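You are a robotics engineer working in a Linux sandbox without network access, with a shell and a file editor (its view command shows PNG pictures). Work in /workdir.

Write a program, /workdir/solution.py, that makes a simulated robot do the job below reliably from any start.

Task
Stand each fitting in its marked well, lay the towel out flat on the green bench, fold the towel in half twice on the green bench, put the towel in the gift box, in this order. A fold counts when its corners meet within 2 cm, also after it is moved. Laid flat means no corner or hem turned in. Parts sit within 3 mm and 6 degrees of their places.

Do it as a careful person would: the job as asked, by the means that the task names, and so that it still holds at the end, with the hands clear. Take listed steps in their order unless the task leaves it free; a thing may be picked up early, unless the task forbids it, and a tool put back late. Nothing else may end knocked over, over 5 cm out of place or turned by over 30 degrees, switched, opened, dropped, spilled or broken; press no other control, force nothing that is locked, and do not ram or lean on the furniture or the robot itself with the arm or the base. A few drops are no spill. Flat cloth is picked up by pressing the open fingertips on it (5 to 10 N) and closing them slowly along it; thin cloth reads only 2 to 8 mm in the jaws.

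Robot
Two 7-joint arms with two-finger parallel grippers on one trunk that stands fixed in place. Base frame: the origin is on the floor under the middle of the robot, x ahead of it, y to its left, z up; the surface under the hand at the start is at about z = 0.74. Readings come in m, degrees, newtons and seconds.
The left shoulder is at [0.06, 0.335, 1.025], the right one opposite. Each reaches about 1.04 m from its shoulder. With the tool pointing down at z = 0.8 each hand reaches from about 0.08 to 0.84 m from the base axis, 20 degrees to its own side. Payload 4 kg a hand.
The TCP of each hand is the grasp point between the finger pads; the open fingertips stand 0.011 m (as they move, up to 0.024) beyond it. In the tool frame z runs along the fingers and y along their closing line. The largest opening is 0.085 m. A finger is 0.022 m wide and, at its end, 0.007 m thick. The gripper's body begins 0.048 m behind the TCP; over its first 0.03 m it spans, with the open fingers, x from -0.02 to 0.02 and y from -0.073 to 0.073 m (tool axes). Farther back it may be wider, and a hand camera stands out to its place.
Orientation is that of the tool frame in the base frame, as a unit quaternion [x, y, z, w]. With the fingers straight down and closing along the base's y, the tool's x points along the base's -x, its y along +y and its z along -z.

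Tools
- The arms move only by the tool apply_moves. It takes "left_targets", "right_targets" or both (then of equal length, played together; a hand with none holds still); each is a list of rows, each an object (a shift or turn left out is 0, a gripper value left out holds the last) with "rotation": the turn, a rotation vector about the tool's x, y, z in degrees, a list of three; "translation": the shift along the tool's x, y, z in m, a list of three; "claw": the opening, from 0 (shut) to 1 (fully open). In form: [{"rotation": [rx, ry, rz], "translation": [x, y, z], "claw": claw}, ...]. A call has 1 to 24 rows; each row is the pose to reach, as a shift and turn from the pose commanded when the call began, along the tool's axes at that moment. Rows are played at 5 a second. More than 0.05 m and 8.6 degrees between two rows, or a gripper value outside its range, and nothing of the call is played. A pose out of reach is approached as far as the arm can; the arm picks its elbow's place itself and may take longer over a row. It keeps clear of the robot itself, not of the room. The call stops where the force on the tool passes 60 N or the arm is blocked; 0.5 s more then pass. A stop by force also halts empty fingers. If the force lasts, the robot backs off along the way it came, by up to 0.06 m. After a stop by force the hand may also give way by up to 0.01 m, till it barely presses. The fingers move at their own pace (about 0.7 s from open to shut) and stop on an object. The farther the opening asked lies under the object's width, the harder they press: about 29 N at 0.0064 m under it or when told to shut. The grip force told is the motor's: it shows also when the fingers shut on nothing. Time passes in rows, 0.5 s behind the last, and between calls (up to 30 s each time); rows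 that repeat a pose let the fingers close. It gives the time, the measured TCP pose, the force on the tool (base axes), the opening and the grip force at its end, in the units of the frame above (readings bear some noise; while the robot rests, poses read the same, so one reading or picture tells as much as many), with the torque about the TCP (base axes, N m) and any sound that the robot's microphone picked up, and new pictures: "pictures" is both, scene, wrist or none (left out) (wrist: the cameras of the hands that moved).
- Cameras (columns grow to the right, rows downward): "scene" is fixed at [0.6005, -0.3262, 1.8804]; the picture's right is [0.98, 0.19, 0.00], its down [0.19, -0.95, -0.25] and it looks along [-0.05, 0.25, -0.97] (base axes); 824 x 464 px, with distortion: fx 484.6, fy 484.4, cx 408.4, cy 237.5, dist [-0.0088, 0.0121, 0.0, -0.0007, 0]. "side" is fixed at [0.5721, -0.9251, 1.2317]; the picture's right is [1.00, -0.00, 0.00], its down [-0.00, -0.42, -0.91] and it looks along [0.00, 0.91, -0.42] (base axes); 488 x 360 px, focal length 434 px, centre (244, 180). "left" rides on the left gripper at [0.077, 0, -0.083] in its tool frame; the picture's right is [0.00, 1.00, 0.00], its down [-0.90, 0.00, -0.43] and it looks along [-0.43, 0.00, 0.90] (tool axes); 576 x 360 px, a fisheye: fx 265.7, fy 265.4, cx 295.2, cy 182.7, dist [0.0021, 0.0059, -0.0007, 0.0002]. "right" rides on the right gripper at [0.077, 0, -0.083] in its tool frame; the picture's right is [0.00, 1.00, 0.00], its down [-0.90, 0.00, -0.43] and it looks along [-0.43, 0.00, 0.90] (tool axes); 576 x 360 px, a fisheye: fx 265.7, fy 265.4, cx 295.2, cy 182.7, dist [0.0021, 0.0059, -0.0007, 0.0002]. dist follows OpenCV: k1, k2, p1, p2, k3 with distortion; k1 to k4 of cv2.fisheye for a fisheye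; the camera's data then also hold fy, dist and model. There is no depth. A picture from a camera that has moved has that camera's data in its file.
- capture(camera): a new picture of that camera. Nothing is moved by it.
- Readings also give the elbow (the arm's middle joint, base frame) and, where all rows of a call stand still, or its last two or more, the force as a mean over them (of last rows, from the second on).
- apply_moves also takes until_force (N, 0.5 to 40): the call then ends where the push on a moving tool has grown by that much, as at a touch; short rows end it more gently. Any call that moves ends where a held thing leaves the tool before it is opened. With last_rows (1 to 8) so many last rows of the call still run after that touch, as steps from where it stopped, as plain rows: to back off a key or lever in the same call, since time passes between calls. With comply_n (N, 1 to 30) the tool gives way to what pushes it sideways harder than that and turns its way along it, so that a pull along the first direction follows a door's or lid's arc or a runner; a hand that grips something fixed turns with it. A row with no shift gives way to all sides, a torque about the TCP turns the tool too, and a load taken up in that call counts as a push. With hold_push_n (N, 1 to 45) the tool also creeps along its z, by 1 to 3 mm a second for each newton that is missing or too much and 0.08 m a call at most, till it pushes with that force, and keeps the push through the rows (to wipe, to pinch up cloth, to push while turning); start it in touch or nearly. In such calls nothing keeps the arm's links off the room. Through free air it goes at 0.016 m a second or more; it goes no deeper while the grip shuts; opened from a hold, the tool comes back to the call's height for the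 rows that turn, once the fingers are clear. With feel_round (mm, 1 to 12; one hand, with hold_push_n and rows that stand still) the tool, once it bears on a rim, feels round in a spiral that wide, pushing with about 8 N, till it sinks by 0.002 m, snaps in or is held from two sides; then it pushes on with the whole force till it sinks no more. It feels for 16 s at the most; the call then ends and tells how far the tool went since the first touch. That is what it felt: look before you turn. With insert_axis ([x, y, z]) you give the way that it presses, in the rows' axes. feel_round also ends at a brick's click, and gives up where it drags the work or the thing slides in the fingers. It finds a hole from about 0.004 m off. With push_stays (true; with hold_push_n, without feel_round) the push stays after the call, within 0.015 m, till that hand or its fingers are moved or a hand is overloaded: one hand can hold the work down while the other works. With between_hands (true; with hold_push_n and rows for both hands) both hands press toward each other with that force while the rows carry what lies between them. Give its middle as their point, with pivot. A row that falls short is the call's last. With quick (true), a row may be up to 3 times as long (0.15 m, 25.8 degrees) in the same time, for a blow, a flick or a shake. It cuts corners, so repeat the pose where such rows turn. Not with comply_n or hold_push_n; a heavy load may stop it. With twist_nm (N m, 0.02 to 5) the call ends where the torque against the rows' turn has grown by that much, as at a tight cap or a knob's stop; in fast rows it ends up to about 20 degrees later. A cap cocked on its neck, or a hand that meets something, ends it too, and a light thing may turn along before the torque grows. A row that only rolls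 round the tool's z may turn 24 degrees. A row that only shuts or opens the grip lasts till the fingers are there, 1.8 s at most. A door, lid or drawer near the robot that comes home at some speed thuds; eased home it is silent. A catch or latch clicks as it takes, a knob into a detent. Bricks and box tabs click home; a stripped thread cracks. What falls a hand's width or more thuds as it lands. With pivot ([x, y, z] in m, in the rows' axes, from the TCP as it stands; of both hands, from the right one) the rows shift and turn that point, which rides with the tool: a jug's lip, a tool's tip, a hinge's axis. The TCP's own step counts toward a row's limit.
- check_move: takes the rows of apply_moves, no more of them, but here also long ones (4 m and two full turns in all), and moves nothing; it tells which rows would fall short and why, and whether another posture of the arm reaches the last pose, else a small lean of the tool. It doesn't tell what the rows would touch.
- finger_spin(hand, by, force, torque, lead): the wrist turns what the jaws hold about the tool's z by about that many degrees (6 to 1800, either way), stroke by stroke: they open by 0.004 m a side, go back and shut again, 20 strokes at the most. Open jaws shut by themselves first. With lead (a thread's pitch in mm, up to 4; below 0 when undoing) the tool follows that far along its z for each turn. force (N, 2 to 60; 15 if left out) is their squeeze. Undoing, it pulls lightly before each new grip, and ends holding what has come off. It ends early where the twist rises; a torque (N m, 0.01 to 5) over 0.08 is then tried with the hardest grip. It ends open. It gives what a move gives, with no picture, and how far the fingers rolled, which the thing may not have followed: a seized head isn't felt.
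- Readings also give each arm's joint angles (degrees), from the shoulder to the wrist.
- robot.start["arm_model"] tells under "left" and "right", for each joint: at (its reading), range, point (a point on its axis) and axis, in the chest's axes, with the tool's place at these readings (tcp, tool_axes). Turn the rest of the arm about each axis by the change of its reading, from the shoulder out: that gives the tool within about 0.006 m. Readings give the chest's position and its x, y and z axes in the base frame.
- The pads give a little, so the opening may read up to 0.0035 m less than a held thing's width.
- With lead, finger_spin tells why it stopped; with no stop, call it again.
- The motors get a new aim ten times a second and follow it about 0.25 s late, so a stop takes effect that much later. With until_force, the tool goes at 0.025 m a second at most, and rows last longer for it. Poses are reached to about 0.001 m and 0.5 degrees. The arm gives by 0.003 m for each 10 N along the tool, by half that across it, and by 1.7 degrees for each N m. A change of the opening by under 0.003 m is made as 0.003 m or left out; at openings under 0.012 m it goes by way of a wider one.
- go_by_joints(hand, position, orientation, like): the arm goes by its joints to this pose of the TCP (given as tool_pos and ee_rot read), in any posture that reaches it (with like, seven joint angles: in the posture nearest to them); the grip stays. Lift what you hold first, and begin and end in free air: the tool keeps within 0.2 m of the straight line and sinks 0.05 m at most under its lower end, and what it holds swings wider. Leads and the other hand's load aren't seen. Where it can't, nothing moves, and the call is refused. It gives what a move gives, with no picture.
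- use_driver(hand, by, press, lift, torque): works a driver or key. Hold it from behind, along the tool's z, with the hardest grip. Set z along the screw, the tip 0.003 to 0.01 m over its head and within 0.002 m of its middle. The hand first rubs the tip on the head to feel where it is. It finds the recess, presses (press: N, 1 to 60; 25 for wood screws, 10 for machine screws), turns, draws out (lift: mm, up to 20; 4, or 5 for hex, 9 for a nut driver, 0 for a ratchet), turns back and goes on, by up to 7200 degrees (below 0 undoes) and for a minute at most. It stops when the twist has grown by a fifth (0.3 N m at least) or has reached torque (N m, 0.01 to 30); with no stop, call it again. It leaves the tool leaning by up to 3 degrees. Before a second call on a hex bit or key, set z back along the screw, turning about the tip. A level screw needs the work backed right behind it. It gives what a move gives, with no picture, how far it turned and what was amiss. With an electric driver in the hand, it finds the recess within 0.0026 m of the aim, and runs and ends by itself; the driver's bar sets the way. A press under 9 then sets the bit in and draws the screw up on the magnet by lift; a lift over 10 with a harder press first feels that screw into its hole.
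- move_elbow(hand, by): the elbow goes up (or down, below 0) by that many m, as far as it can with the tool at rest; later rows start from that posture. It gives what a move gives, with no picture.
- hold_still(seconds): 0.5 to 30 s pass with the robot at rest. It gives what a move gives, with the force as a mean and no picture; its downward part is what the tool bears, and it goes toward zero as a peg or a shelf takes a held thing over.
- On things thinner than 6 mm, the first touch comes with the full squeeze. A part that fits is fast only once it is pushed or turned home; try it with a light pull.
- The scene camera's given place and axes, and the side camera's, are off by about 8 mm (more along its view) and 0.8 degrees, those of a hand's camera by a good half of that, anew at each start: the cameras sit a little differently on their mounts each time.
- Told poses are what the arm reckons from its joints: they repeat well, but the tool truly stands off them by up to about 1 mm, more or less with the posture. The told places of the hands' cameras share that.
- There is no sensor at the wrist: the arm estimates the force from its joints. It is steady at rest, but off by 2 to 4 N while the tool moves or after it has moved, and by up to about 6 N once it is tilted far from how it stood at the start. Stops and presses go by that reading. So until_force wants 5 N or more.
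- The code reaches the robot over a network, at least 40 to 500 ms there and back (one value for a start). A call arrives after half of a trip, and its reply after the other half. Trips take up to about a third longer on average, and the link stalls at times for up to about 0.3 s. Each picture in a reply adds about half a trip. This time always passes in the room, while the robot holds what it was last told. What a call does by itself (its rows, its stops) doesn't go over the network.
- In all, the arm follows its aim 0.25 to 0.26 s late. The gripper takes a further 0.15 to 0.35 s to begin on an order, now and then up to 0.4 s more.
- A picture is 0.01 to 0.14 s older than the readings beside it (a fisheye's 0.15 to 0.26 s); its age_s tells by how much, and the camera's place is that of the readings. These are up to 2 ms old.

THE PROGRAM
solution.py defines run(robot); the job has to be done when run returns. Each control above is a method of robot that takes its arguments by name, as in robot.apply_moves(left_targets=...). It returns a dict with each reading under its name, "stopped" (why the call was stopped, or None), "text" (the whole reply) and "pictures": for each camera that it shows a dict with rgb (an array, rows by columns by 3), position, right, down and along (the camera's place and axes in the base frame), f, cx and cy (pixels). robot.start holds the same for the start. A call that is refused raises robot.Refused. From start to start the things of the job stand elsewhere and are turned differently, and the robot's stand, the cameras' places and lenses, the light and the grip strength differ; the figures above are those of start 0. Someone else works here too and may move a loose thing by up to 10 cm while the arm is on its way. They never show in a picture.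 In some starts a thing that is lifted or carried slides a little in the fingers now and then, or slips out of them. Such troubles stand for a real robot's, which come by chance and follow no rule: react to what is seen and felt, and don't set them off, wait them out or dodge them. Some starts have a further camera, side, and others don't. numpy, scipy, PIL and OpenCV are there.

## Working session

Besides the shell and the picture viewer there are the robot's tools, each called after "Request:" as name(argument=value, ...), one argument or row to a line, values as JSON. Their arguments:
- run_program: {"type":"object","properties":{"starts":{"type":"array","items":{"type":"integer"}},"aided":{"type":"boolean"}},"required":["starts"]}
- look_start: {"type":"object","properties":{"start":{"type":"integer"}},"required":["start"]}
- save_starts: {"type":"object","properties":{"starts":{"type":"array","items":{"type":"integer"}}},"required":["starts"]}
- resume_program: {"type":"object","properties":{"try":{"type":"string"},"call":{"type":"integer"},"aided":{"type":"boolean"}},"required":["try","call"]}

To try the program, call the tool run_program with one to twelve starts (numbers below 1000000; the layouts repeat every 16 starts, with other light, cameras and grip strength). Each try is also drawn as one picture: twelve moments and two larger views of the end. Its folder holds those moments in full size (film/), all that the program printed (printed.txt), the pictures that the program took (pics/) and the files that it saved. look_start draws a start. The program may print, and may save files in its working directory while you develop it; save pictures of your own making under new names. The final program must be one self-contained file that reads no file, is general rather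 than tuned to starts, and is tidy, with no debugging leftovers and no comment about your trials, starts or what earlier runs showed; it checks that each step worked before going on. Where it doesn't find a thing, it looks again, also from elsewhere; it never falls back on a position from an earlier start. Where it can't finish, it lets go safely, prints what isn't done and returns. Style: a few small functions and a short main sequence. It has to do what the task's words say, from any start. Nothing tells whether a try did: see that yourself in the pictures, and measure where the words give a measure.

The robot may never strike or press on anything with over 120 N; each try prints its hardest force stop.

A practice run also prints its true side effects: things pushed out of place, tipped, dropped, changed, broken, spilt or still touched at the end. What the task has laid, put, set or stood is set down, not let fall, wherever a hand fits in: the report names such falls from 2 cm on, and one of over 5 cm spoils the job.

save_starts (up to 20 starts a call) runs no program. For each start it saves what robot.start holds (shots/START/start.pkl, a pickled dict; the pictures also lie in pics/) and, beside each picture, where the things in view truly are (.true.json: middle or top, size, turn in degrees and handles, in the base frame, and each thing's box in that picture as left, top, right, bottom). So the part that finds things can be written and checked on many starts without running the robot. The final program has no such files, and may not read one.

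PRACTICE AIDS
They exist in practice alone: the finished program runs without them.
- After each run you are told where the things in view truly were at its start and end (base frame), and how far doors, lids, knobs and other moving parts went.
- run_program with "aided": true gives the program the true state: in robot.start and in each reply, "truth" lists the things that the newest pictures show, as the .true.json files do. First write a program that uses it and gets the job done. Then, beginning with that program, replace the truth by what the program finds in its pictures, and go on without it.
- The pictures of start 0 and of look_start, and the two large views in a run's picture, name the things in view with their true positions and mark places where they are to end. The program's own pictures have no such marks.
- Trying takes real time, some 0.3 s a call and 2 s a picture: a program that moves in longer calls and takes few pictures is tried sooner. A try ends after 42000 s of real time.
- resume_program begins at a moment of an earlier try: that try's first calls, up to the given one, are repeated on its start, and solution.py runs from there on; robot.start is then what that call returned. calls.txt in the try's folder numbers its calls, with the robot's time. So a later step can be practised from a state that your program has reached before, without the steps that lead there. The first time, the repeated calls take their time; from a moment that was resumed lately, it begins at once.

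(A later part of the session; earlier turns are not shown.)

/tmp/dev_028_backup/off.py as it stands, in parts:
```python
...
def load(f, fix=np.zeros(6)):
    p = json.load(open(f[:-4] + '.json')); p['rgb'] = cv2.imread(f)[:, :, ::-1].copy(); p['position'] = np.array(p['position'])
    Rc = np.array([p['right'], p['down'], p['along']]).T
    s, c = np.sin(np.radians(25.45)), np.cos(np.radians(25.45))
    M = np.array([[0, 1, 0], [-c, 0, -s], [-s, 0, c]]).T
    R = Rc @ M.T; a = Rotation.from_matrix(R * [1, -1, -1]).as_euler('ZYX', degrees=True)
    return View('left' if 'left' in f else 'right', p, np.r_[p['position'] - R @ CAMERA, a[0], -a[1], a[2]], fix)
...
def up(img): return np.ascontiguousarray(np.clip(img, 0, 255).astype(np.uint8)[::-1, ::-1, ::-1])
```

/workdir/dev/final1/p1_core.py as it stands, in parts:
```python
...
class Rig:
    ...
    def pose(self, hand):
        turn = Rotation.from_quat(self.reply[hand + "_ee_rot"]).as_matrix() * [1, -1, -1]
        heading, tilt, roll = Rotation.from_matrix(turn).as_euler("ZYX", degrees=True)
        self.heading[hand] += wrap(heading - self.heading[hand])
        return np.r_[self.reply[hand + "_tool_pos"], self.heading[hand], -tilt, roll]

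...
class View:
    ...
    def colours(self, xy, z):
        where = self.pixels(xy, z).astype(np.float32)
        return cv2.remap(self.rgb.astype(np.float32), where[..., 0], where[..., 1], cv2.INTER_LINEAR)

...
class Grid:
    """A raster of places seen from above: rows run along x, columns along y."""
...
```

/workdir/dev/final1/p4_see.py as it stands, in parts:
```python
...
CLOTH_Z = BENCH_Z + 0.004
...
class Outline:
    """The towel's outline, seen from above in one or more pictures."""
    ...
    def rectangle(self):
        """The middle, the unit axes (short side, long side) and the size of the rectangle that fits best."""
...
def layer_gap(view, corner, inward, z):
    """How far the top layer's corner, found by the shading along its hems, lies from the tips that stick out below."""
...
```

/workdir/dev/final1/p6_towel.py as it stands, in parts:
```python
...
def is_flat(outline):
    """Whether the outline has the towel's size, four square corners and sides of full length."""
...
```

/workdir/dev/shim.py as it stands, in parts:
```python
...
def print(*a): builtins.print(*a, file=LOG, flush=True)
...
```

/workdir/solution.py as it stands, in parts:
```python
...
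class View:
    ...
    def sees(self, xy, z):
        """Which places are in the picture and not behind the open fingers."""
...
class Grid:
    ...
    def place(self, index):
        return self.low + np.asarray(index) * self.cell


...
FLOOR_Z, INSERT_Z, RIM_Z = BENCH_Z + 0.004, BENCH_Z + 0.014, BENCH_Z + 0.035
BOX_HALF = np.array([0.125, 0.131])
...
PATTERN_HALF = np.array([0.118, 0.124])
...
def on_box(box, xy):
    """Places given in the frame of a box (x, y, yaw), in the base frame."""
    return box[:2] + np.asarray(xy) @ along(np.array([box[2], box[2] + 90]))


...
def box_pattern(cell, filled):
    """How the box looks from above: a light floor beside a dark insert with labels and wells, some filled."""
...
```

View /workdir/runs/030_start101/film.png

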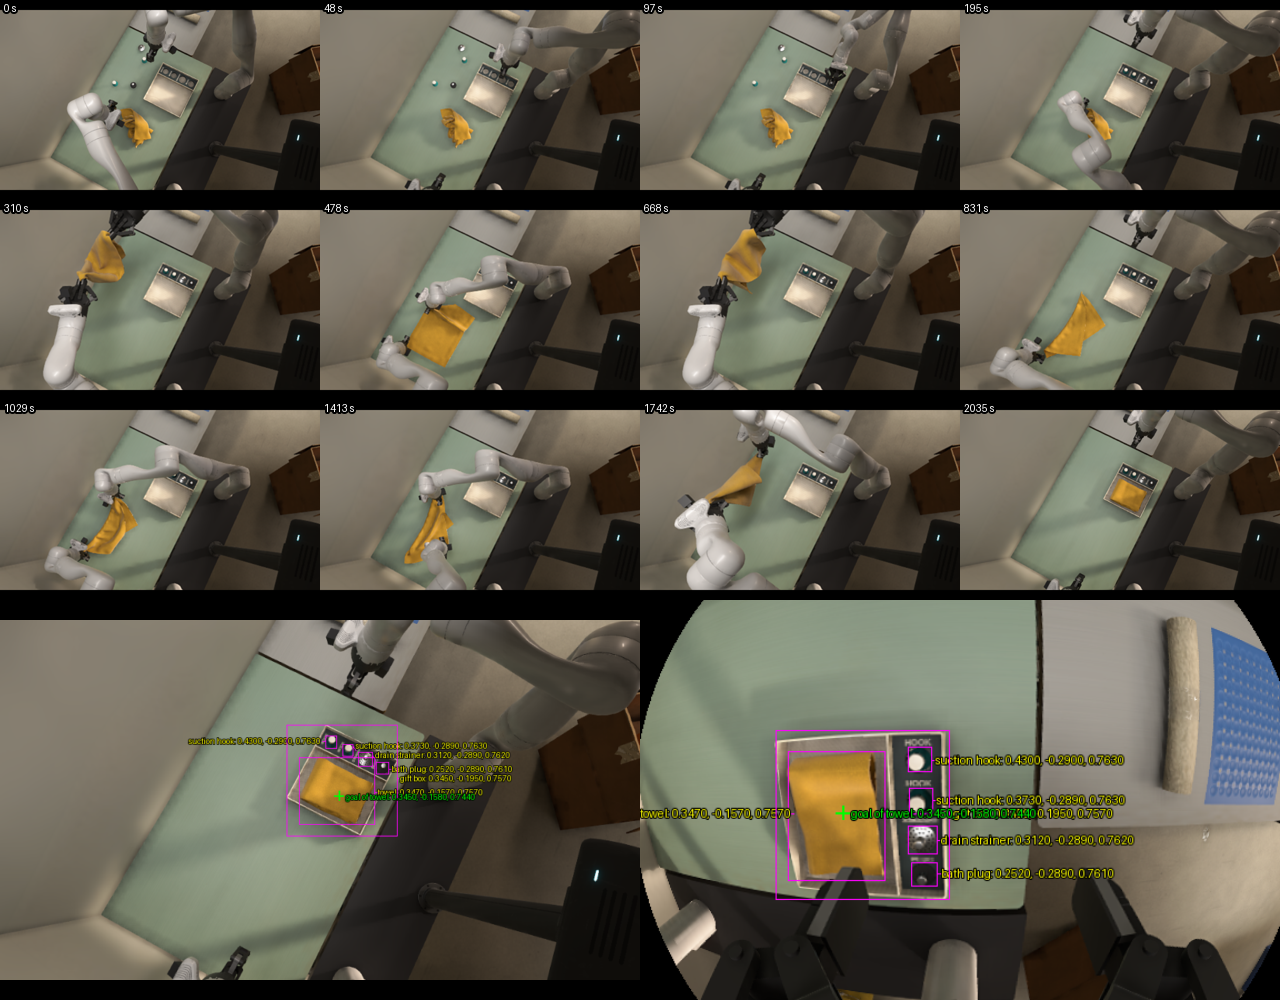

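```bash
cd /workdir; tail -32 runs/030_start101/calls.txt | cut -c1-170; ls runs/030_start101/pics | grep png | sort -n | tail -12; cat runs/030_start101/pics/998_left.json; sed -n 1,60p dev/off.py
```

```text
935 1958.0 s apply_moves
936 1959.4 s apply_moves
937 1962.3 s apply_moves
938 1964.7 s apply_moves
939 1966.8 s go_by_joints
940 1967.5 s apply_moves
941 1968.7 s apply_moves
942 1969.5 s apply_moves
943 1972.2 s apply_moves
944 1973.0 s apply_moves
945 1976.2 s apply_moves
946 1978.0 s apply_moves
947 1978.7 s apply_moves
948 1982.5 s apply_moves
949 1984.1 s apply_moves
950 1986.8 s apply_moves
951 1991.1 s apply_moves
952 1992.3 s apply_moves
953 1998.6 s apply_moves
954 1999.5 s apply_moves
955 2003.5 s apply_moves
956 2004.9 s apply_moves
957 2006.1 s apply_moves
958 2010.3 s apply_moves
959 2012.8 s go_by_joints
960 2013.6 s apply_moves
961 2020.0 s go_by_joints
962 2020.8 s apply_moves
963 2024.8 s apply_moves
964 2031.2 s go_by_joints
965 2032.0 s apply_moves
966 2035.4 s apply_moves
976_left.png
992_left.png
994_left.png
996_left.png
998_left.png
1010_left.png
1012_left.png
1014_left.png
1017_right.png
1030_right.png
1032_right.png
1035_right.png
{"position": [0.6198, 0.0045, 1.021], "right": [-0.5032, -0.8642, 0.0031], "down": [-0.8642, 0.5032, 0.0017], "along": [-0.0031, -0.0019, -1.0], "f": 265.7, "cx": 295.2, "cy": 182.7, "fy": 265.4, "dist": [0.0021, 0.0059, -0.0007, 0.0002], "model": "fisheye", "age_s": 0.229}import json, glob, pickle, sys, os, time
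for f in sorted(glob.glob('/workdir/dev/p[0-9]_*.py')): exec(compile(open(f).read(), f, 'exec'))
np.set_printoptions(precision=4, suppress=True, linewidth=200)
def load(f, fix=np.zeros(6)):
    p = json.load(open(f[:-4] + '.json')); p['rgb'] = cv2.imread(f)[:, :, ::-1].copy(); p['position'] = np.array(p['position'])
    Rc = np.array([p['right'], p['down'], p['along']]).T
    s, c = np.sin(np.radians(25.45)), np.cos(np.radians(25.45))
    M = np.array([[0, 1, 0], [-c, 0, -s], [-s, 0, c]]).T
    R = Rc @ M.T; a = Rotation.from_matrix(R * [1, -1, -1]).as_euler('ZYX', degrees=True)
    return View('left' if 'left' in f else 'right', p, np.r_[p['position'] - R @ CAMERA, a[0], -a[1], a[2]], fix)
def truth(st):
    T = {}
    for c in ('scene', 'left', 'right', 'side'):
        try: ts = json.load(open(f'/workdir/shots/{st%16}/pics/000_{c}.true.json'))['things']
        except FileNotFoundError: continue
        for t in ts:
            k = t['name'] + ('_top' if 'top' in t else ''); p = tuple(t.get('centre', t.get('top'))[:2])
            if p not in T.setdefault(k, []): T[k].append(p)
    return {k: np.array(v) for k, v in T.items()}
def up(img): return np.ascontiguousarray(np.clip(img, 0, 255).astype(np.uint8)[::-1, ::-1, ::-1])
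```

```bash
cd /workdir; cat > /tmp/v1.py <<'E'
exec(open('/workdir/dev/off.py').read())
B={100:(0.445,-0.195),101:(0.345,-0.195),102:(0.495,-0.195),103:(0.495,-0.095),104:(0.345,-0.195),105:(0.445,-0.145),106:(0.445,-0.095),107:(0.395,-0.145),108:(0.395,-0.195),109:(0.445,-0.145),110:(0.495,-0.195),111:(0.395,-0.145)}
rows=[]
for s,b in B.items():
    fs=sorted(glob.glob(f'runs/030_start{s}/pics/*.png'),key=lambda f:int(os.path.basename(f).split('_')[0]))
    L=[f for f in fs if 'left' in f]
    print(s,[os.path.basename(f)[:-4] for f in fs[-20:]])
E
python3 /tmp/v1.py; python3 - <<'E'
import cv2,numpy as np
im=[cv2.imread(f'/workdir/runs/030_start101/pics/{n}_right.png') for n in (1017,1030,1032,1035)]
cv2.imwrite('/tmp/a.png',np.vstack([np.hstack(im[:2]),np.hstack(im[2:])]))
E
```

```text
100 ['343_left', '366_left', '368_left', '370_left', '394_left', '396_left', '412_left', '414_left', '416_left', '418_left', '431_left', '433_left', '435_left', '439_right', '451_right', '453_right', '455_right', '463_right', '465_right', '467_right']
101 ['905_right', '907_right', '909_right', '924_left', '926_left', '949_left', '952_left', '974_left', '976_left', '992_left', '994_left', '996_left', '998_left', '1010_left', '1012_left', '1014_left', '1017_right', '1030_right', '1032_right', '1035_right']
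102 ['445_left', '463_left', '465_left', '467_left', '490_left', '492_left', '508_left', '510_left', '512_left', '514_left', '526_left', '528_left', '530_left', '534_right', '547_right', '549_right', '551_right', '558_right', '560_right', '562_right']
103 ['184_left', '186_left', '210_left', '213_left', '237_left', '239_left', '257_left', '259_left', '261_left', '264_left', '277_left', '279_left', '281_left', '284_right', '297_right', '299_right', '301_right', '309_right', '311_right', '313_right']
104 ['193_left', '220_left', '223_left', '225_left', '251_left', '253_left', '270_left', '272_left', '274_left', '276_left', '288_left', '290_left', '293_left', '297_right', '311_right', '313_right', '315_right', '323_right', '325_right', '327_right']
105 ['531_left', '533_left', '546_left', '548_left', '571_left', '573_left', '590_left', '592_left', '594_left', '596_left', '609_left', '611_left', '613_left', '616_right', '629_right', '631_right', '633_right', '640_right', '642_right', '644_right']
106 ['574_left', '576_left', '598_left', '600_left', '623_left', '625_left', '641_left', '643_left', '645_left', '647_left', '660_left', '662_left', '664_left', '667_right', '680_right', '682_right', '684_right', '691_right', '693_right', '695_right']
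107 ['465_left', '488_left', '490_left', '492_left', '515_left', '517_left', '534_left', '536_left', '538_left', '540_left', '553_left', '555_left', '557_left', '560_right', '573_right', '575_right', '577_right', '585_right', '587_right', '589_right']
108 ['1052_left', '1074_left', '1076_left', '1078_left', '1101_left', '1103_left', '1118_left', '1120_left', '1122_left', '1124_left', '1136_left', '1138_left', '1140_left', '1143_right', '1155_right', '1158_right', '1160_right', '1167_right', '1169_right', '1171_right']
109 ['313_left', '337_left', '339_left', '362_left', '364_left', '366_left', '382_left', '384_left', '386_left', '388_left', '401_left', '403_left', '405_left', '408_right', '420_right', '422_right', '424_right', '431_right', '433_right', '436_right']
110 ['512_left', '526_left', '528_left', '550_left', '552_left', '554_left', '571_left', '573_left', '575_left', '577_left', '589_left', '591_left', '593_left', '596_right', '608_right', '610_right', '612_right', '619_right', '621_right', '623_right']
111 ['1522_left', '1535_left', '1537_left', '1539_left', '1561_left', '1563_left', '1578_left', '1580_left', '1583_left', '1585_left', '1596_left', '1598_left', '1600_left', '1603_right', '1615_right', '1617_right', '1619_right', '1626_right', '1628_right', '1630_right']
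```

View /tmp/a.png

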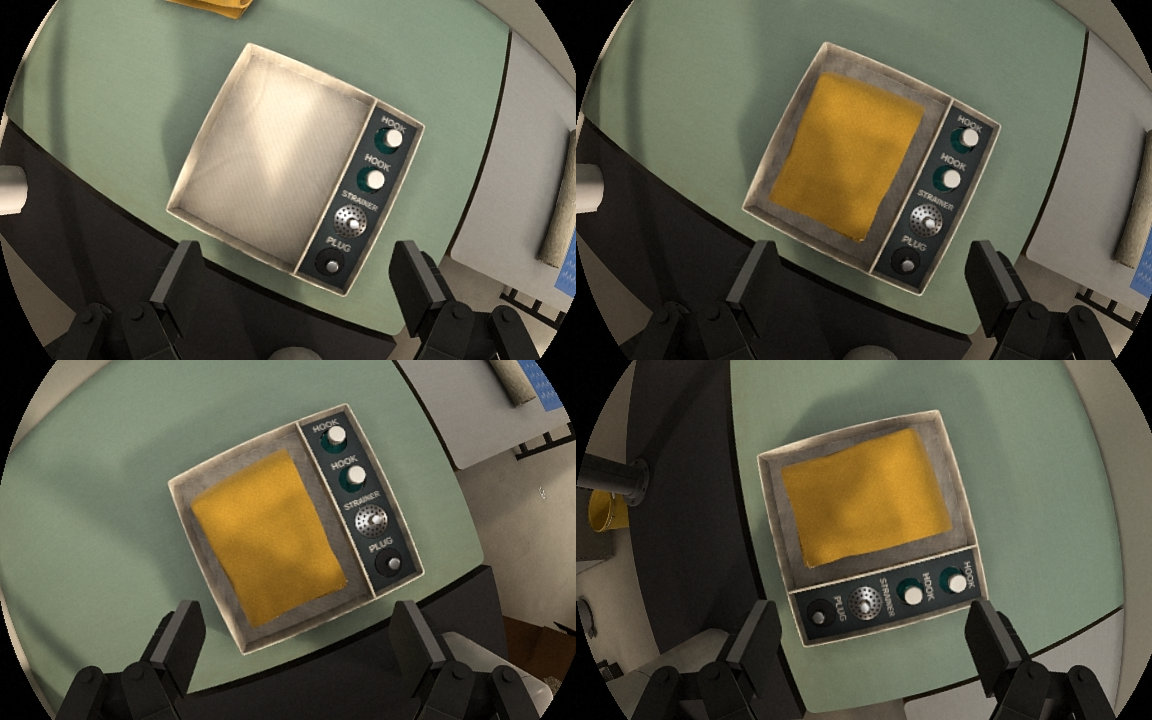

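```bash
cd /workdir; cat > /tmp/v2.py <<'E'
exec(open('/workdir/dev/off.py').read())
B={100:(0.445,-0.195),101:(0.345,-0.195),102:(0.495,-0.195),103:(0.495,-0.095),104:(0.345,-0.195),105:(0.445,-0.145),106:(0.445,-0.095),107:(0.395,-0.145),108:(0.395,-0.195),109:(0.445,-0.145),110:(0.495,-0.195),111:(0.395,-0.145)}
S={100:(394,396,412,414,416,418,431,433,435,467),101:(974,976,992,994,996,998,1010,1012,1014,1030),102:(490,492,508,510,512,514,526,528,530,562),103:(237,239,257,259,261,264,277,279,281,313),104:(251,253,270,272,274,276,288,290,293,327),105:(571,573,590,592,594,596,609,611,613,644),106:(623,625,641,643,645,647,660,662,664,695),107:(515,517,534,536,538,540,553,555,557,589),108:(1101,1103,1118,1120,1122,1124,1136,1138,1140,1171),109:(362,364,382,384,386,388,401,403,405,436),110:(550,552,571,573,575,577,589,591,593,623),111:(1561,1563,1578,1580,1583,1585,1596,1598,1600,1630)}
def top(v,c,half,cell,z):
    g=Grid(np.array(c)-half,np.array(c)+half,cell); im=up(v.colours(g.xy,z)); return cv2.resize(im,(int(im.shape[1]*240/im.shape[0]),240))
rows=[]
for s,n in S.items():
    b=np.array(B[s]); bench=np.array([[b[0]-0.16,b[1]-0.24],[b[0]+0.44,b[1]+0.66]])
    V=[load(glob.glob(f'runs/030_start{s}/pics/{k:03d}_*.png')[0]) for k in n]
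    O=[Outline(V[0:2],bench),Outline(V[2:4],bench),Outline(V[6:8],bench)]
    ims=[top(V[0],O[0].middle,np.array([.17,.23]),.001,CLOTH_Z),top(V[2],O[1].middle,np.array([.17,.23]),.001,CLOTH_Z)]
    gaps=[]
    for o,v,side,folds in ((O[1],V[4],1,1),(O[1],V[5],-1,1),(O[2],V[8],-1,2)):
        c,ax,size=o.rectangle(); inward=ax*np.sign(ax@(-1,-side))[:,None]; corner=c-size/2@inward
        gaps.append(layer_gap(v,corner,inward,CLOTH_Z+.005*folds))
        t=top(v,corner+0.015*inward.sum(0),np.array([.04,.04]),.00033,CLOTH_Z+.005*folds); cv2.line(t,(8,230),(68,230),(0,0,255),2); ims.append(t)
    ims.insert(4,top(V[6],O[2].middle,np.array([.12,.13]),.001,CLOTH_Z))
    ims.append(top(V[9],b,np.array([.14,.14]),.001,CLOTH_Z+.015))
    r=np.hstack(ims); cv2.putText(r,str(s),(4,20),0,.7,(255,255,255),2); rows.append(r)
    print(s,'flat',is_flat(O[0]),O[0].rectangle()[2],'f1',O[1].rectangle()[2],'f2',O[2].rectangle()[2],'gaps',np.round(np.array(gaps)*1e3,1))
w=min(r.shape[1] for r in rows)
for k in range(3): cv2.imwrite(f'/tmp/st{k}.png',np.vstack([r[:,:w] for r in rows[4*k:4*k+4]]))
E
python3 /tmp/v2.py
```

```text
100 flat True [0.2676 0.3837] f1 [0.1354 0.3886] f2 [0.1453 0.1987] gaps [11.2  9.9 14.4]
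101 flat True [0.2689 0.3808] f1 [0.1339 0.3837] f2 [0.1453 0.1881] gaps [16.6 10.   2.2]
102 flat True [0.2712 0.3804] f1 [0.134  0.3877] f2 [0.1476 0.196 ] gaps [14.   3.  13.6]
103 flat True [0.2722 0.3857] f1 [0.1358 0.39  ] f2 [0.1446 0.195 ] gaps [19.2  6.3  7.3]
104 flat True [0.272  0.3878] f1 [0.133  0.3917] f2 [0.1466 0.1983] gaps [15.3  4.5 12.5]
105 flat True [0.2732 0.3951] f1 [0.1344 0.3973] f2 [0.1432 0.2033] gaps [10.8  3.  14.9]
106 flat False [0.2659 0.3751] f1 [0.1314 0.3813] f2 [0.1411 0.1825] gaps [16.6 10.   6.7]
107 flat True [0.2753 0.3897] f1 [0.1394 0.396 ] f2 [0.1468 0.2007] gaps [19.7  6.4  3.6]
108 flat True [0.2772 0.3897] f1 [0.1372 0.3954] f2 [0.148  0.1981] gaps [14.  10.6 12. ]
109 flat False [0.269 0.381] f1 [0.1341 0.3916] f2 [0.1381 0.202 ] gaps [17.2  3.  13. ]
110 flat False [0.2709 0.3816] f1 [0.1355 0.3939] f2 [0.1382 0.2067] gaps [10.   2.  11.4]
111 flat True [0.2734 0.3831] f1 [0.134  0.3872] f2 [0.1463 0.1967] gaps [18.2 11.7 16.4]
```

View /tmp/st0.png

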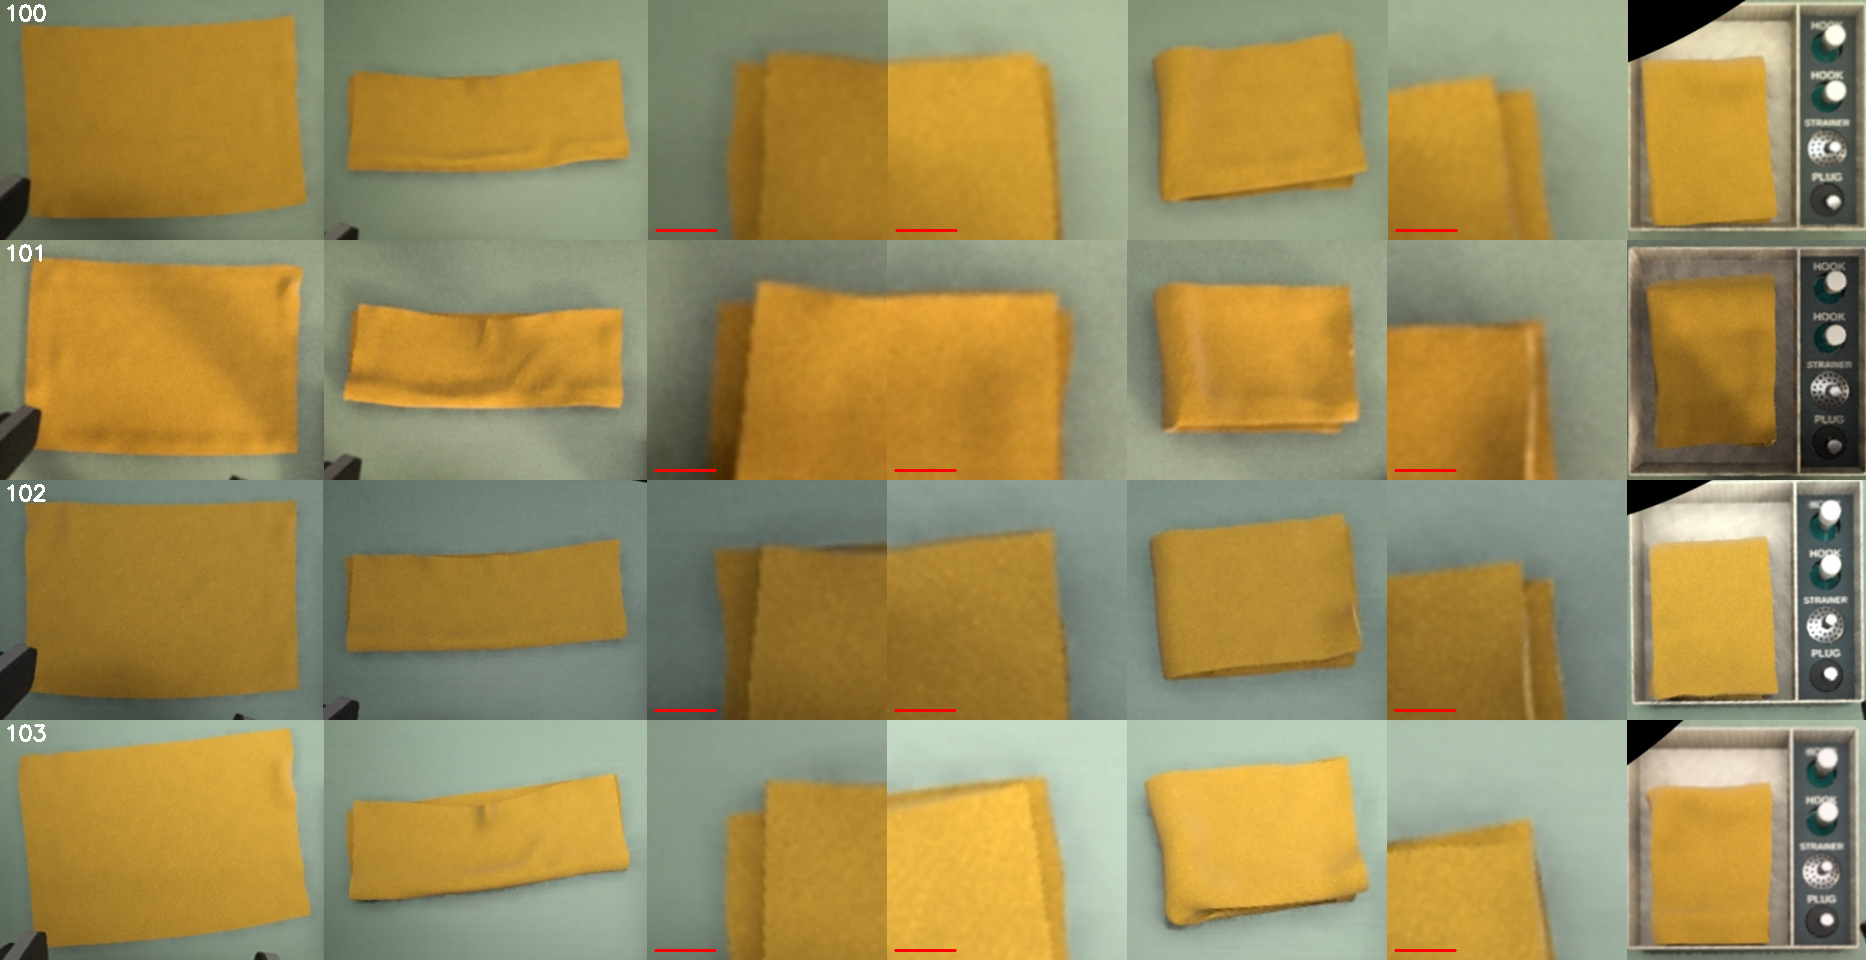

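View /tmp/st1.png

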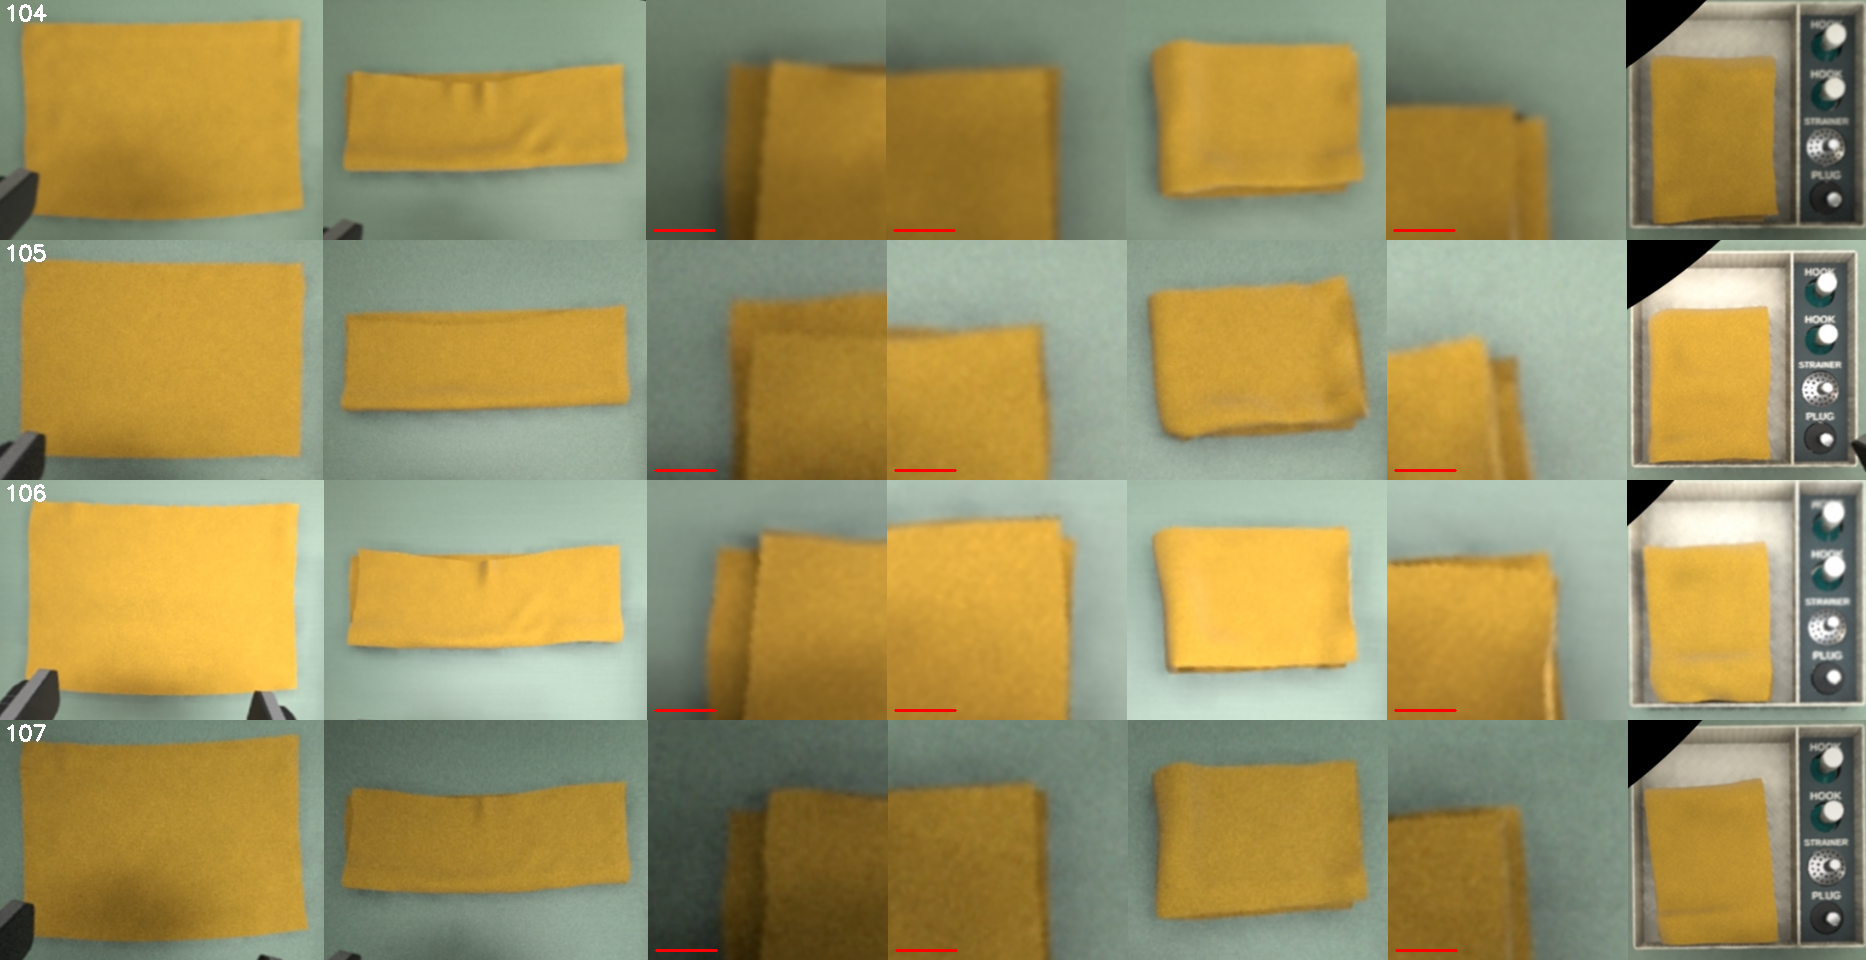

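View /tmp/st2.png

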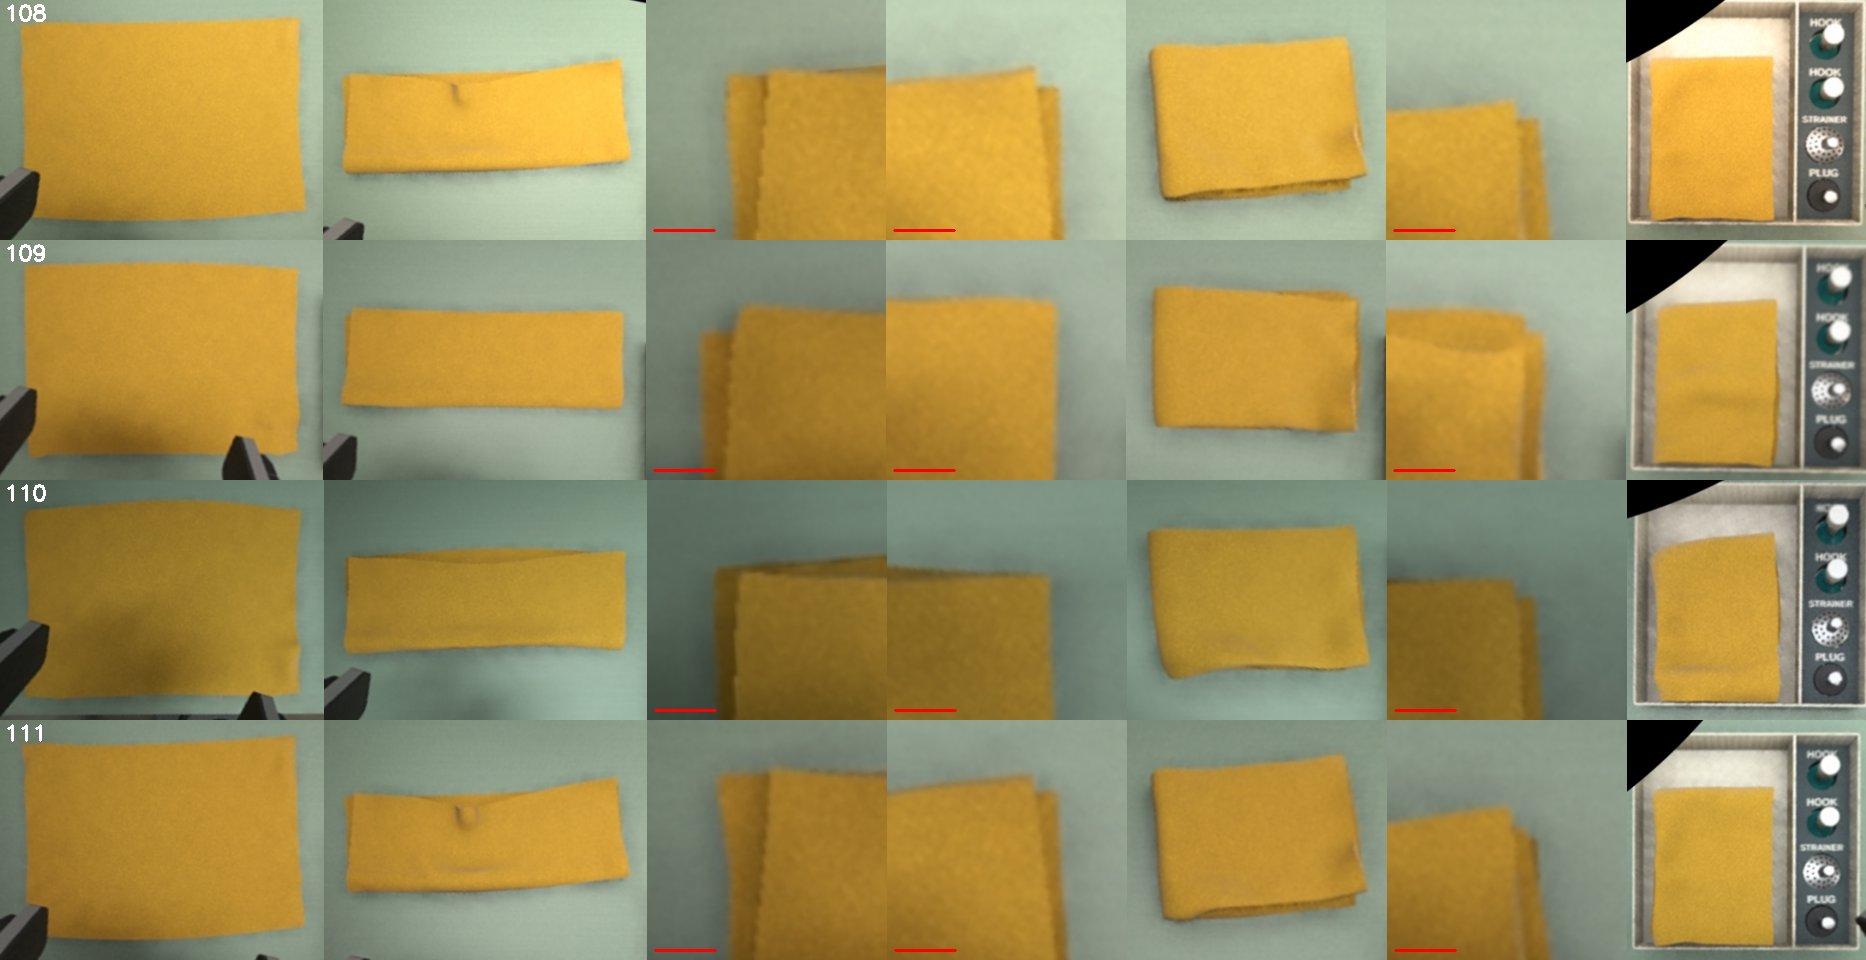

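```bash
cd /workdir; cat > /tmp/v3.py <<'E'
exec(open('/workdir/dev/off.py').read())
B={100:(0.445,-0.195),101:(0.345,-0.195),102:(0.495,-0.195),103:(0.495,-0.095),104:(0.345,-0.195),105:(0.445,-0.145),106:(0.445,-0.095),107:(0.395,-0.145),108:(0.395,-0.195),109:(0.445,-0.145),110:(0.495,-0.195),111:(0.395,-0.145)}
def fb(view, near, within=0.13, filled=4):
    own = Grid(-BOX_HALF - within, BOX_HALF + within, 0.002)
    pattern, best, alls = box_pattern(own.cell, filled), (0, None), []
    for yaw in near[2] + np.arange(-18, 19, 3):
        frame = np.r_[near[:2], yaw]
        places = on_box(frame, own.xy)
        light = np.log(view.colours(places, INSERT_Z)[..., 0] + 10)
        seen = view.sees(places, INSERT_Z).astype(np.float32)
        level = cv2.GaussianBlur(light * seen, (0, 0), 8) / (cv2.GaussianBlur(seen, (0, 0), 8) + 1e-3)
        detail = (light - level) * seen
        energy = cv2.matchTemplate(detail ** 2, np.ones_like(pattern), cv2.TM_CCORR)
        match = cv2.matchTemplate(detail, pattern, cv2.TM_CCORR) / np.sqrt((energy + 30) * (pattern ** 2).sum())
        corner = own.place(np.unravel_index(match.argmax(), match.shape))
        alls.append((match.max(), np.r_[on_box(frame, corner + PATTERN_HALF), yaw]))
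    return max(alls,key=lambda e:e[0])
for s,b in B.items():
    fs=sorted(glob.glob(f'runs/030_start{s}/pics/*right.png'),key=lambda f:int(os.path.basename(f).split('_')[0]))
    fs=fs[-4:] if s==101 else [fs[-7],fs[-6],fs[-3]]
    print(s,*['%.2f %s |'%(r[0],np.round((r[1]-np.r_[b,0])*[1e3,1e3,1])) for r in (fb(load(f),np.r_[b,0]) for f in fs)])
E
python3 /tmp/v3.py; cmp solution.py runs/030_start111/solution.py && echo same
```

```text
100 0.47 [-1. -1.  0.] | 0.41 [-1. -3.  0.] | 0.42 [-1. -3.  0.] |
101 0.46 [-1. -5.  0.] | 0.37 [-3. -5.  0.] | 0.31 [-3. -5.  0.] | 0.38 [-1. -7.  0.] |
102 0.47 [ 5. -3.  0.] | 0.41 [ 5. -3.  0.] | 0.40 [ 5. -3.  0.] |
103 0.47 [-1.  3.  0.] | 0.42 [-1.  3.  0.] | 0.42 [-1.  3.  0.] |
104 0.47 [ 1. -5.  0.] | 0.41 [ 1. -5.  0.] | 0.41 [ 1. -5.  0.] |
105 0.47 [1. 3. 0.] | 0.42 [1. 3. 0.] | 0.42 [1. 3. 0.] |
106 0.50 [ 3. -3.  0.] | 0.45 [ 3. -3.  0.] | 0.44 [ 3. -3.  0.] |
107 0.49 [ 1. -1.  0.] | 0.45 [ 1. -1.  0.] | 0.44 [ 1. -1.  0.] |
108 0.47 [ 5. -1.  0.] | 0.41 [ 5. -1.  0.] | 0.40 [ 5. -1.  0.] |
109 0.46 [-3. -9.  0.] | 0.43 [-3. -9.  0.] | 0.43 [-3. -9.  0.] |
110 0.45 [ 1. -7.  0.] | 0.39 [ 1. -7.  0.] | 0.41 [ 1. -7.  0.] |
111 0.45 [-1.  3.  0.] | 0.40 [-3.  3.  0.] | 0.40 [-1.  3.  0.] |
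same
```

View /workdir/runs/030_start110/film.png

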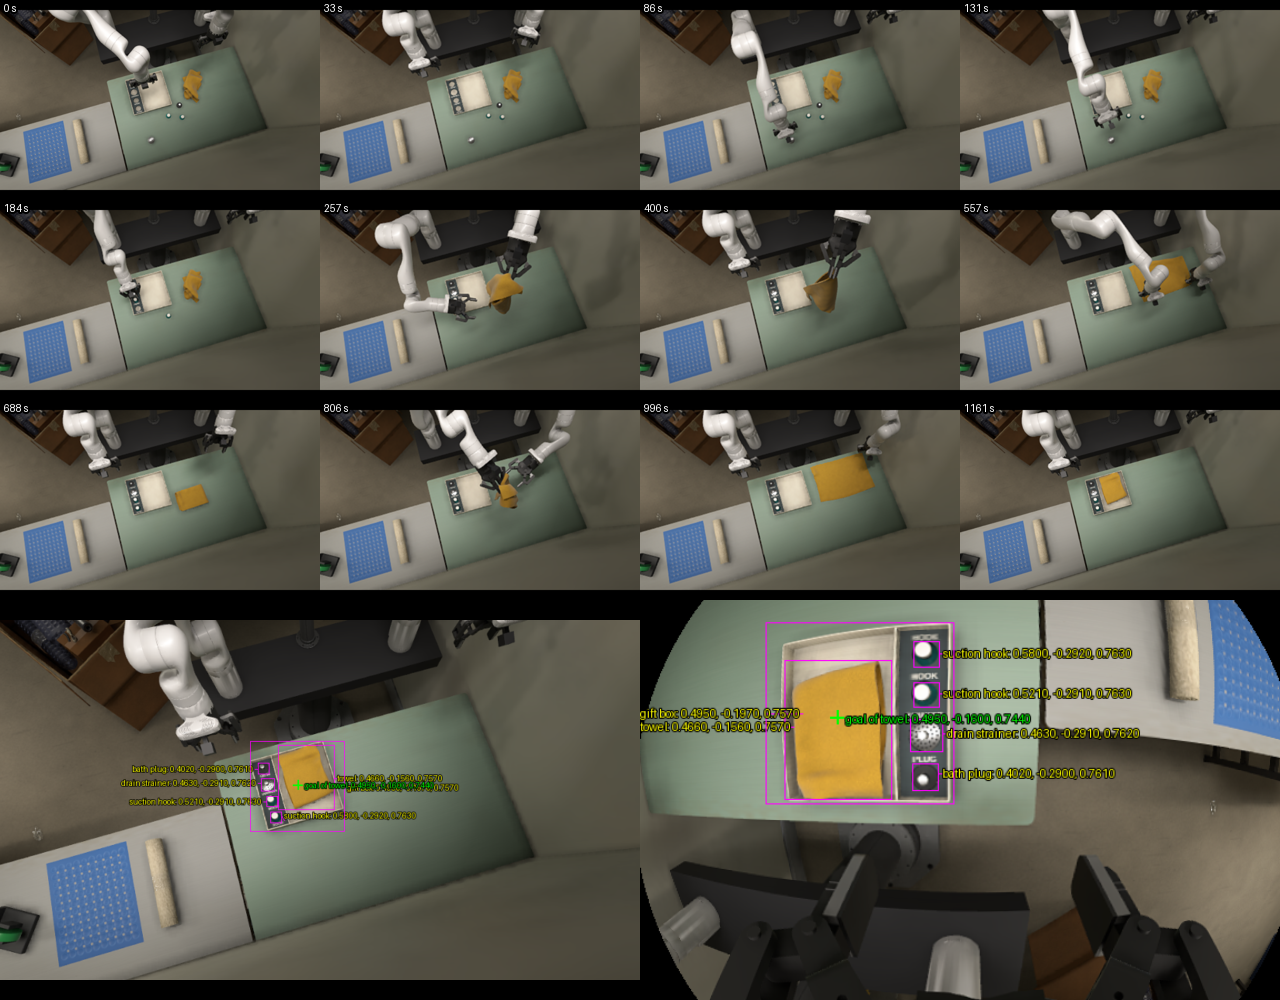

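View /workdir/runs/030_start109/film.png

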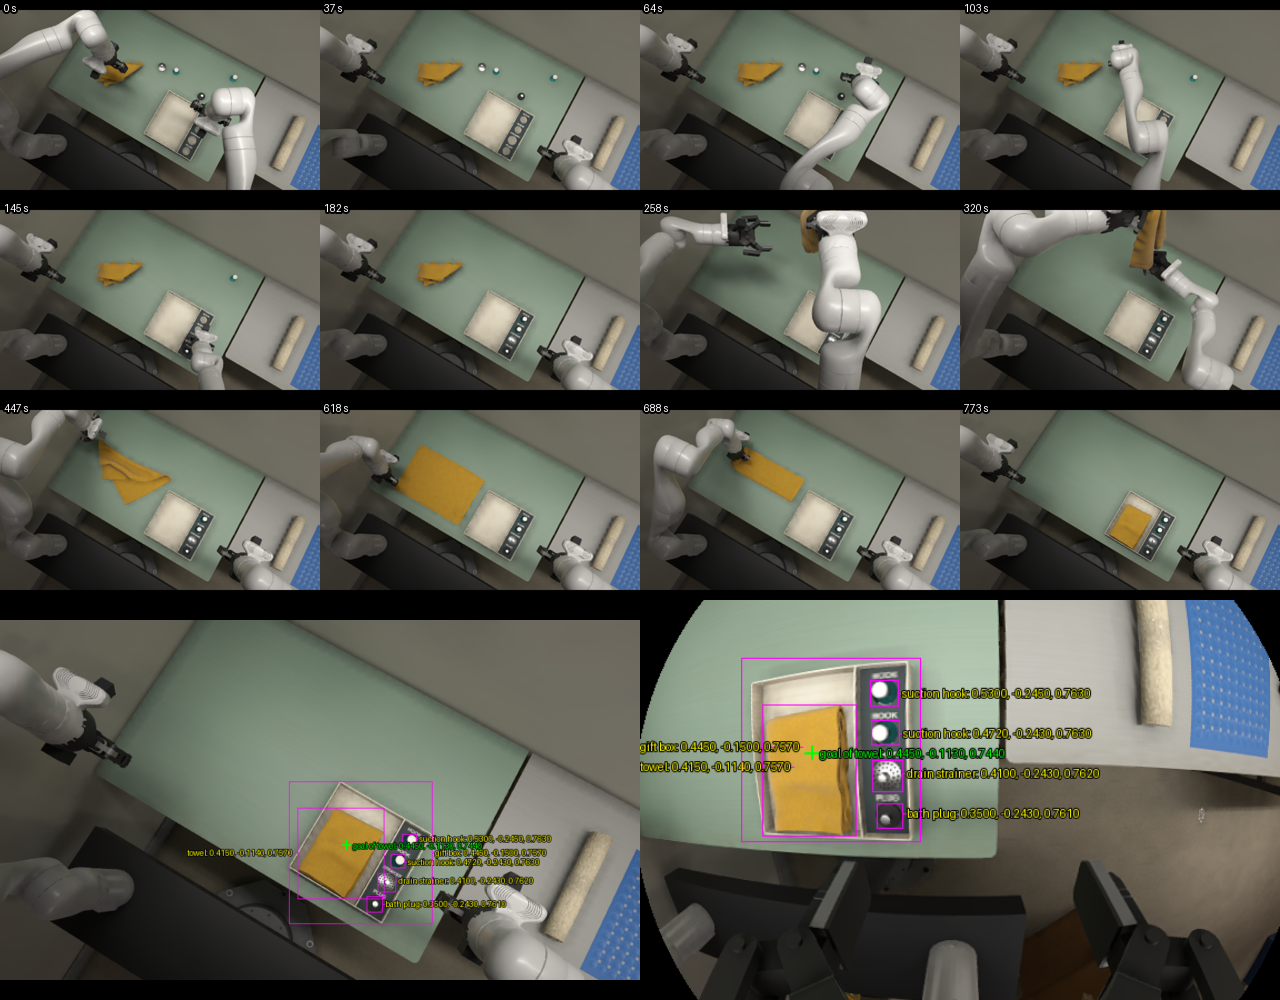

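View /workdir/runs/030_start111/film.png

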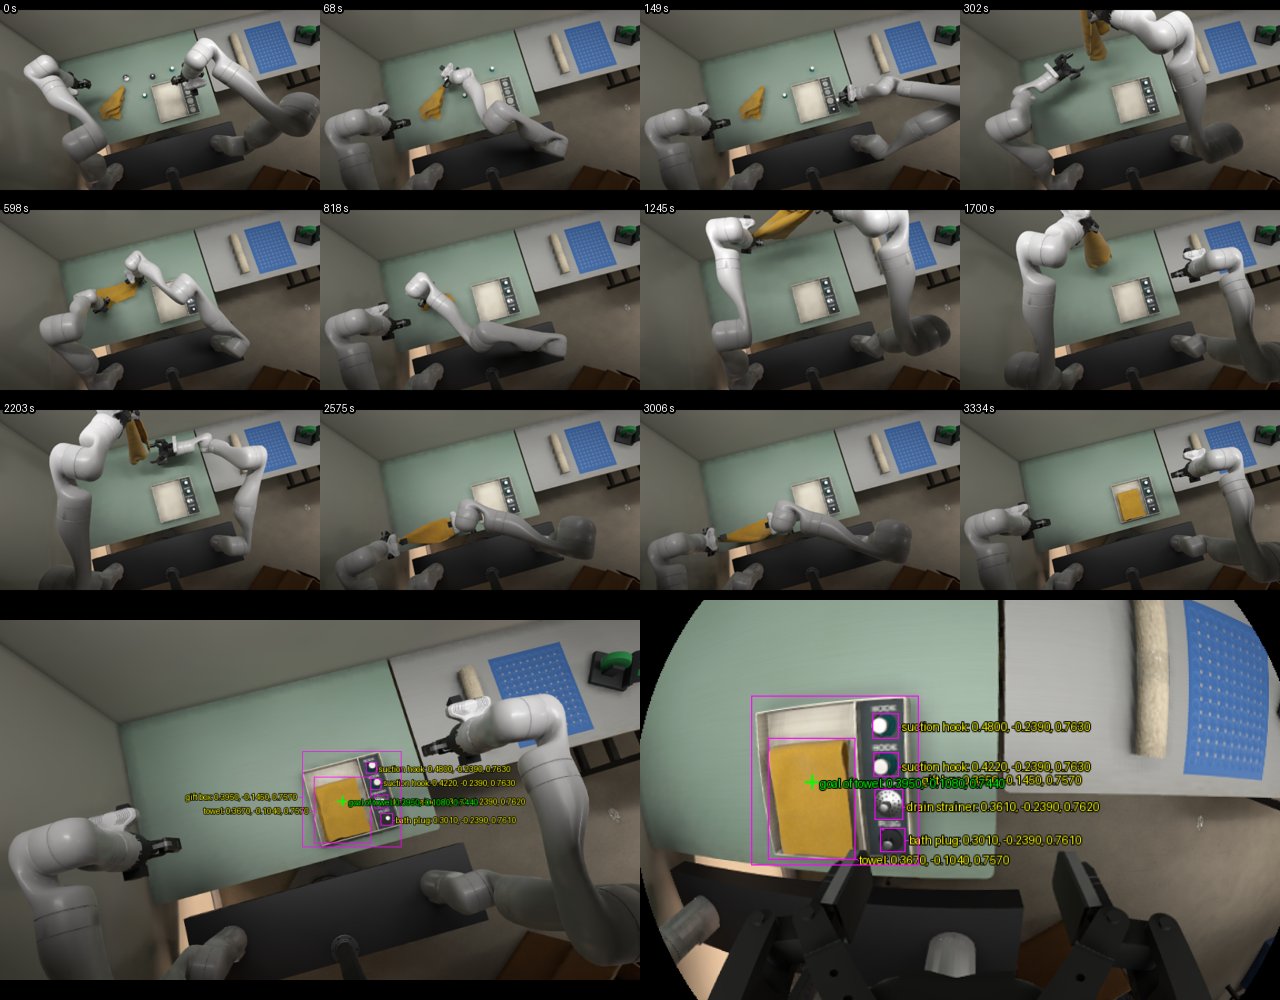

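```bash
cd /workdir; cut -d' ' -f4- runs/030_start*/calls.txt | sort | uniq -c | sort -rn | head; cat > /tmp/v4.py <<'E'
exec(open('/workdir/dev/off.py').read())
ims=[]
for s in range(100,112):
    fs=sorted(glob.glob(f'runs/030_start{s}/pics/*.png'),key=lambda f:int(os.path.basename(f).split('_')[0]))
    V=[load(f) for f in fs]
    hang=[i for i,v in enumerate(V) if v.pose[4]>70]
    low=[i for i,v in enumerate(V[:hang[0]]) if abs(v.position[2]-0.92)<0.002]
    close=[i for i,v in enumerate(V) if i>hang[0] and v.hand=='left' and v.pose[4]<60 and v.position[2]<1.03]
    print(s,'pictures before first hang',hang[0],'looks straight over a fitting',len(low),'corner checks',len(close))
E
python3 /tmp/v4.py
```

```text
   7302 apply_moves
    484 go_by_joints
      6 move_elbowTraceback (most recent call last):
  File "/tmp/v4.py", line 5, in <module>
    V=[load(f) for f in fs]
       ~~~~^^^
  File "<string>", line 10, in load
  File "/workdir/dev/p1_core.py", line 367, in __init__
    self.focal = np.array([picture["f"], picture["fy"]])
                                         ~~~~~~~^^^^^^
KeyError: 'fy'
```

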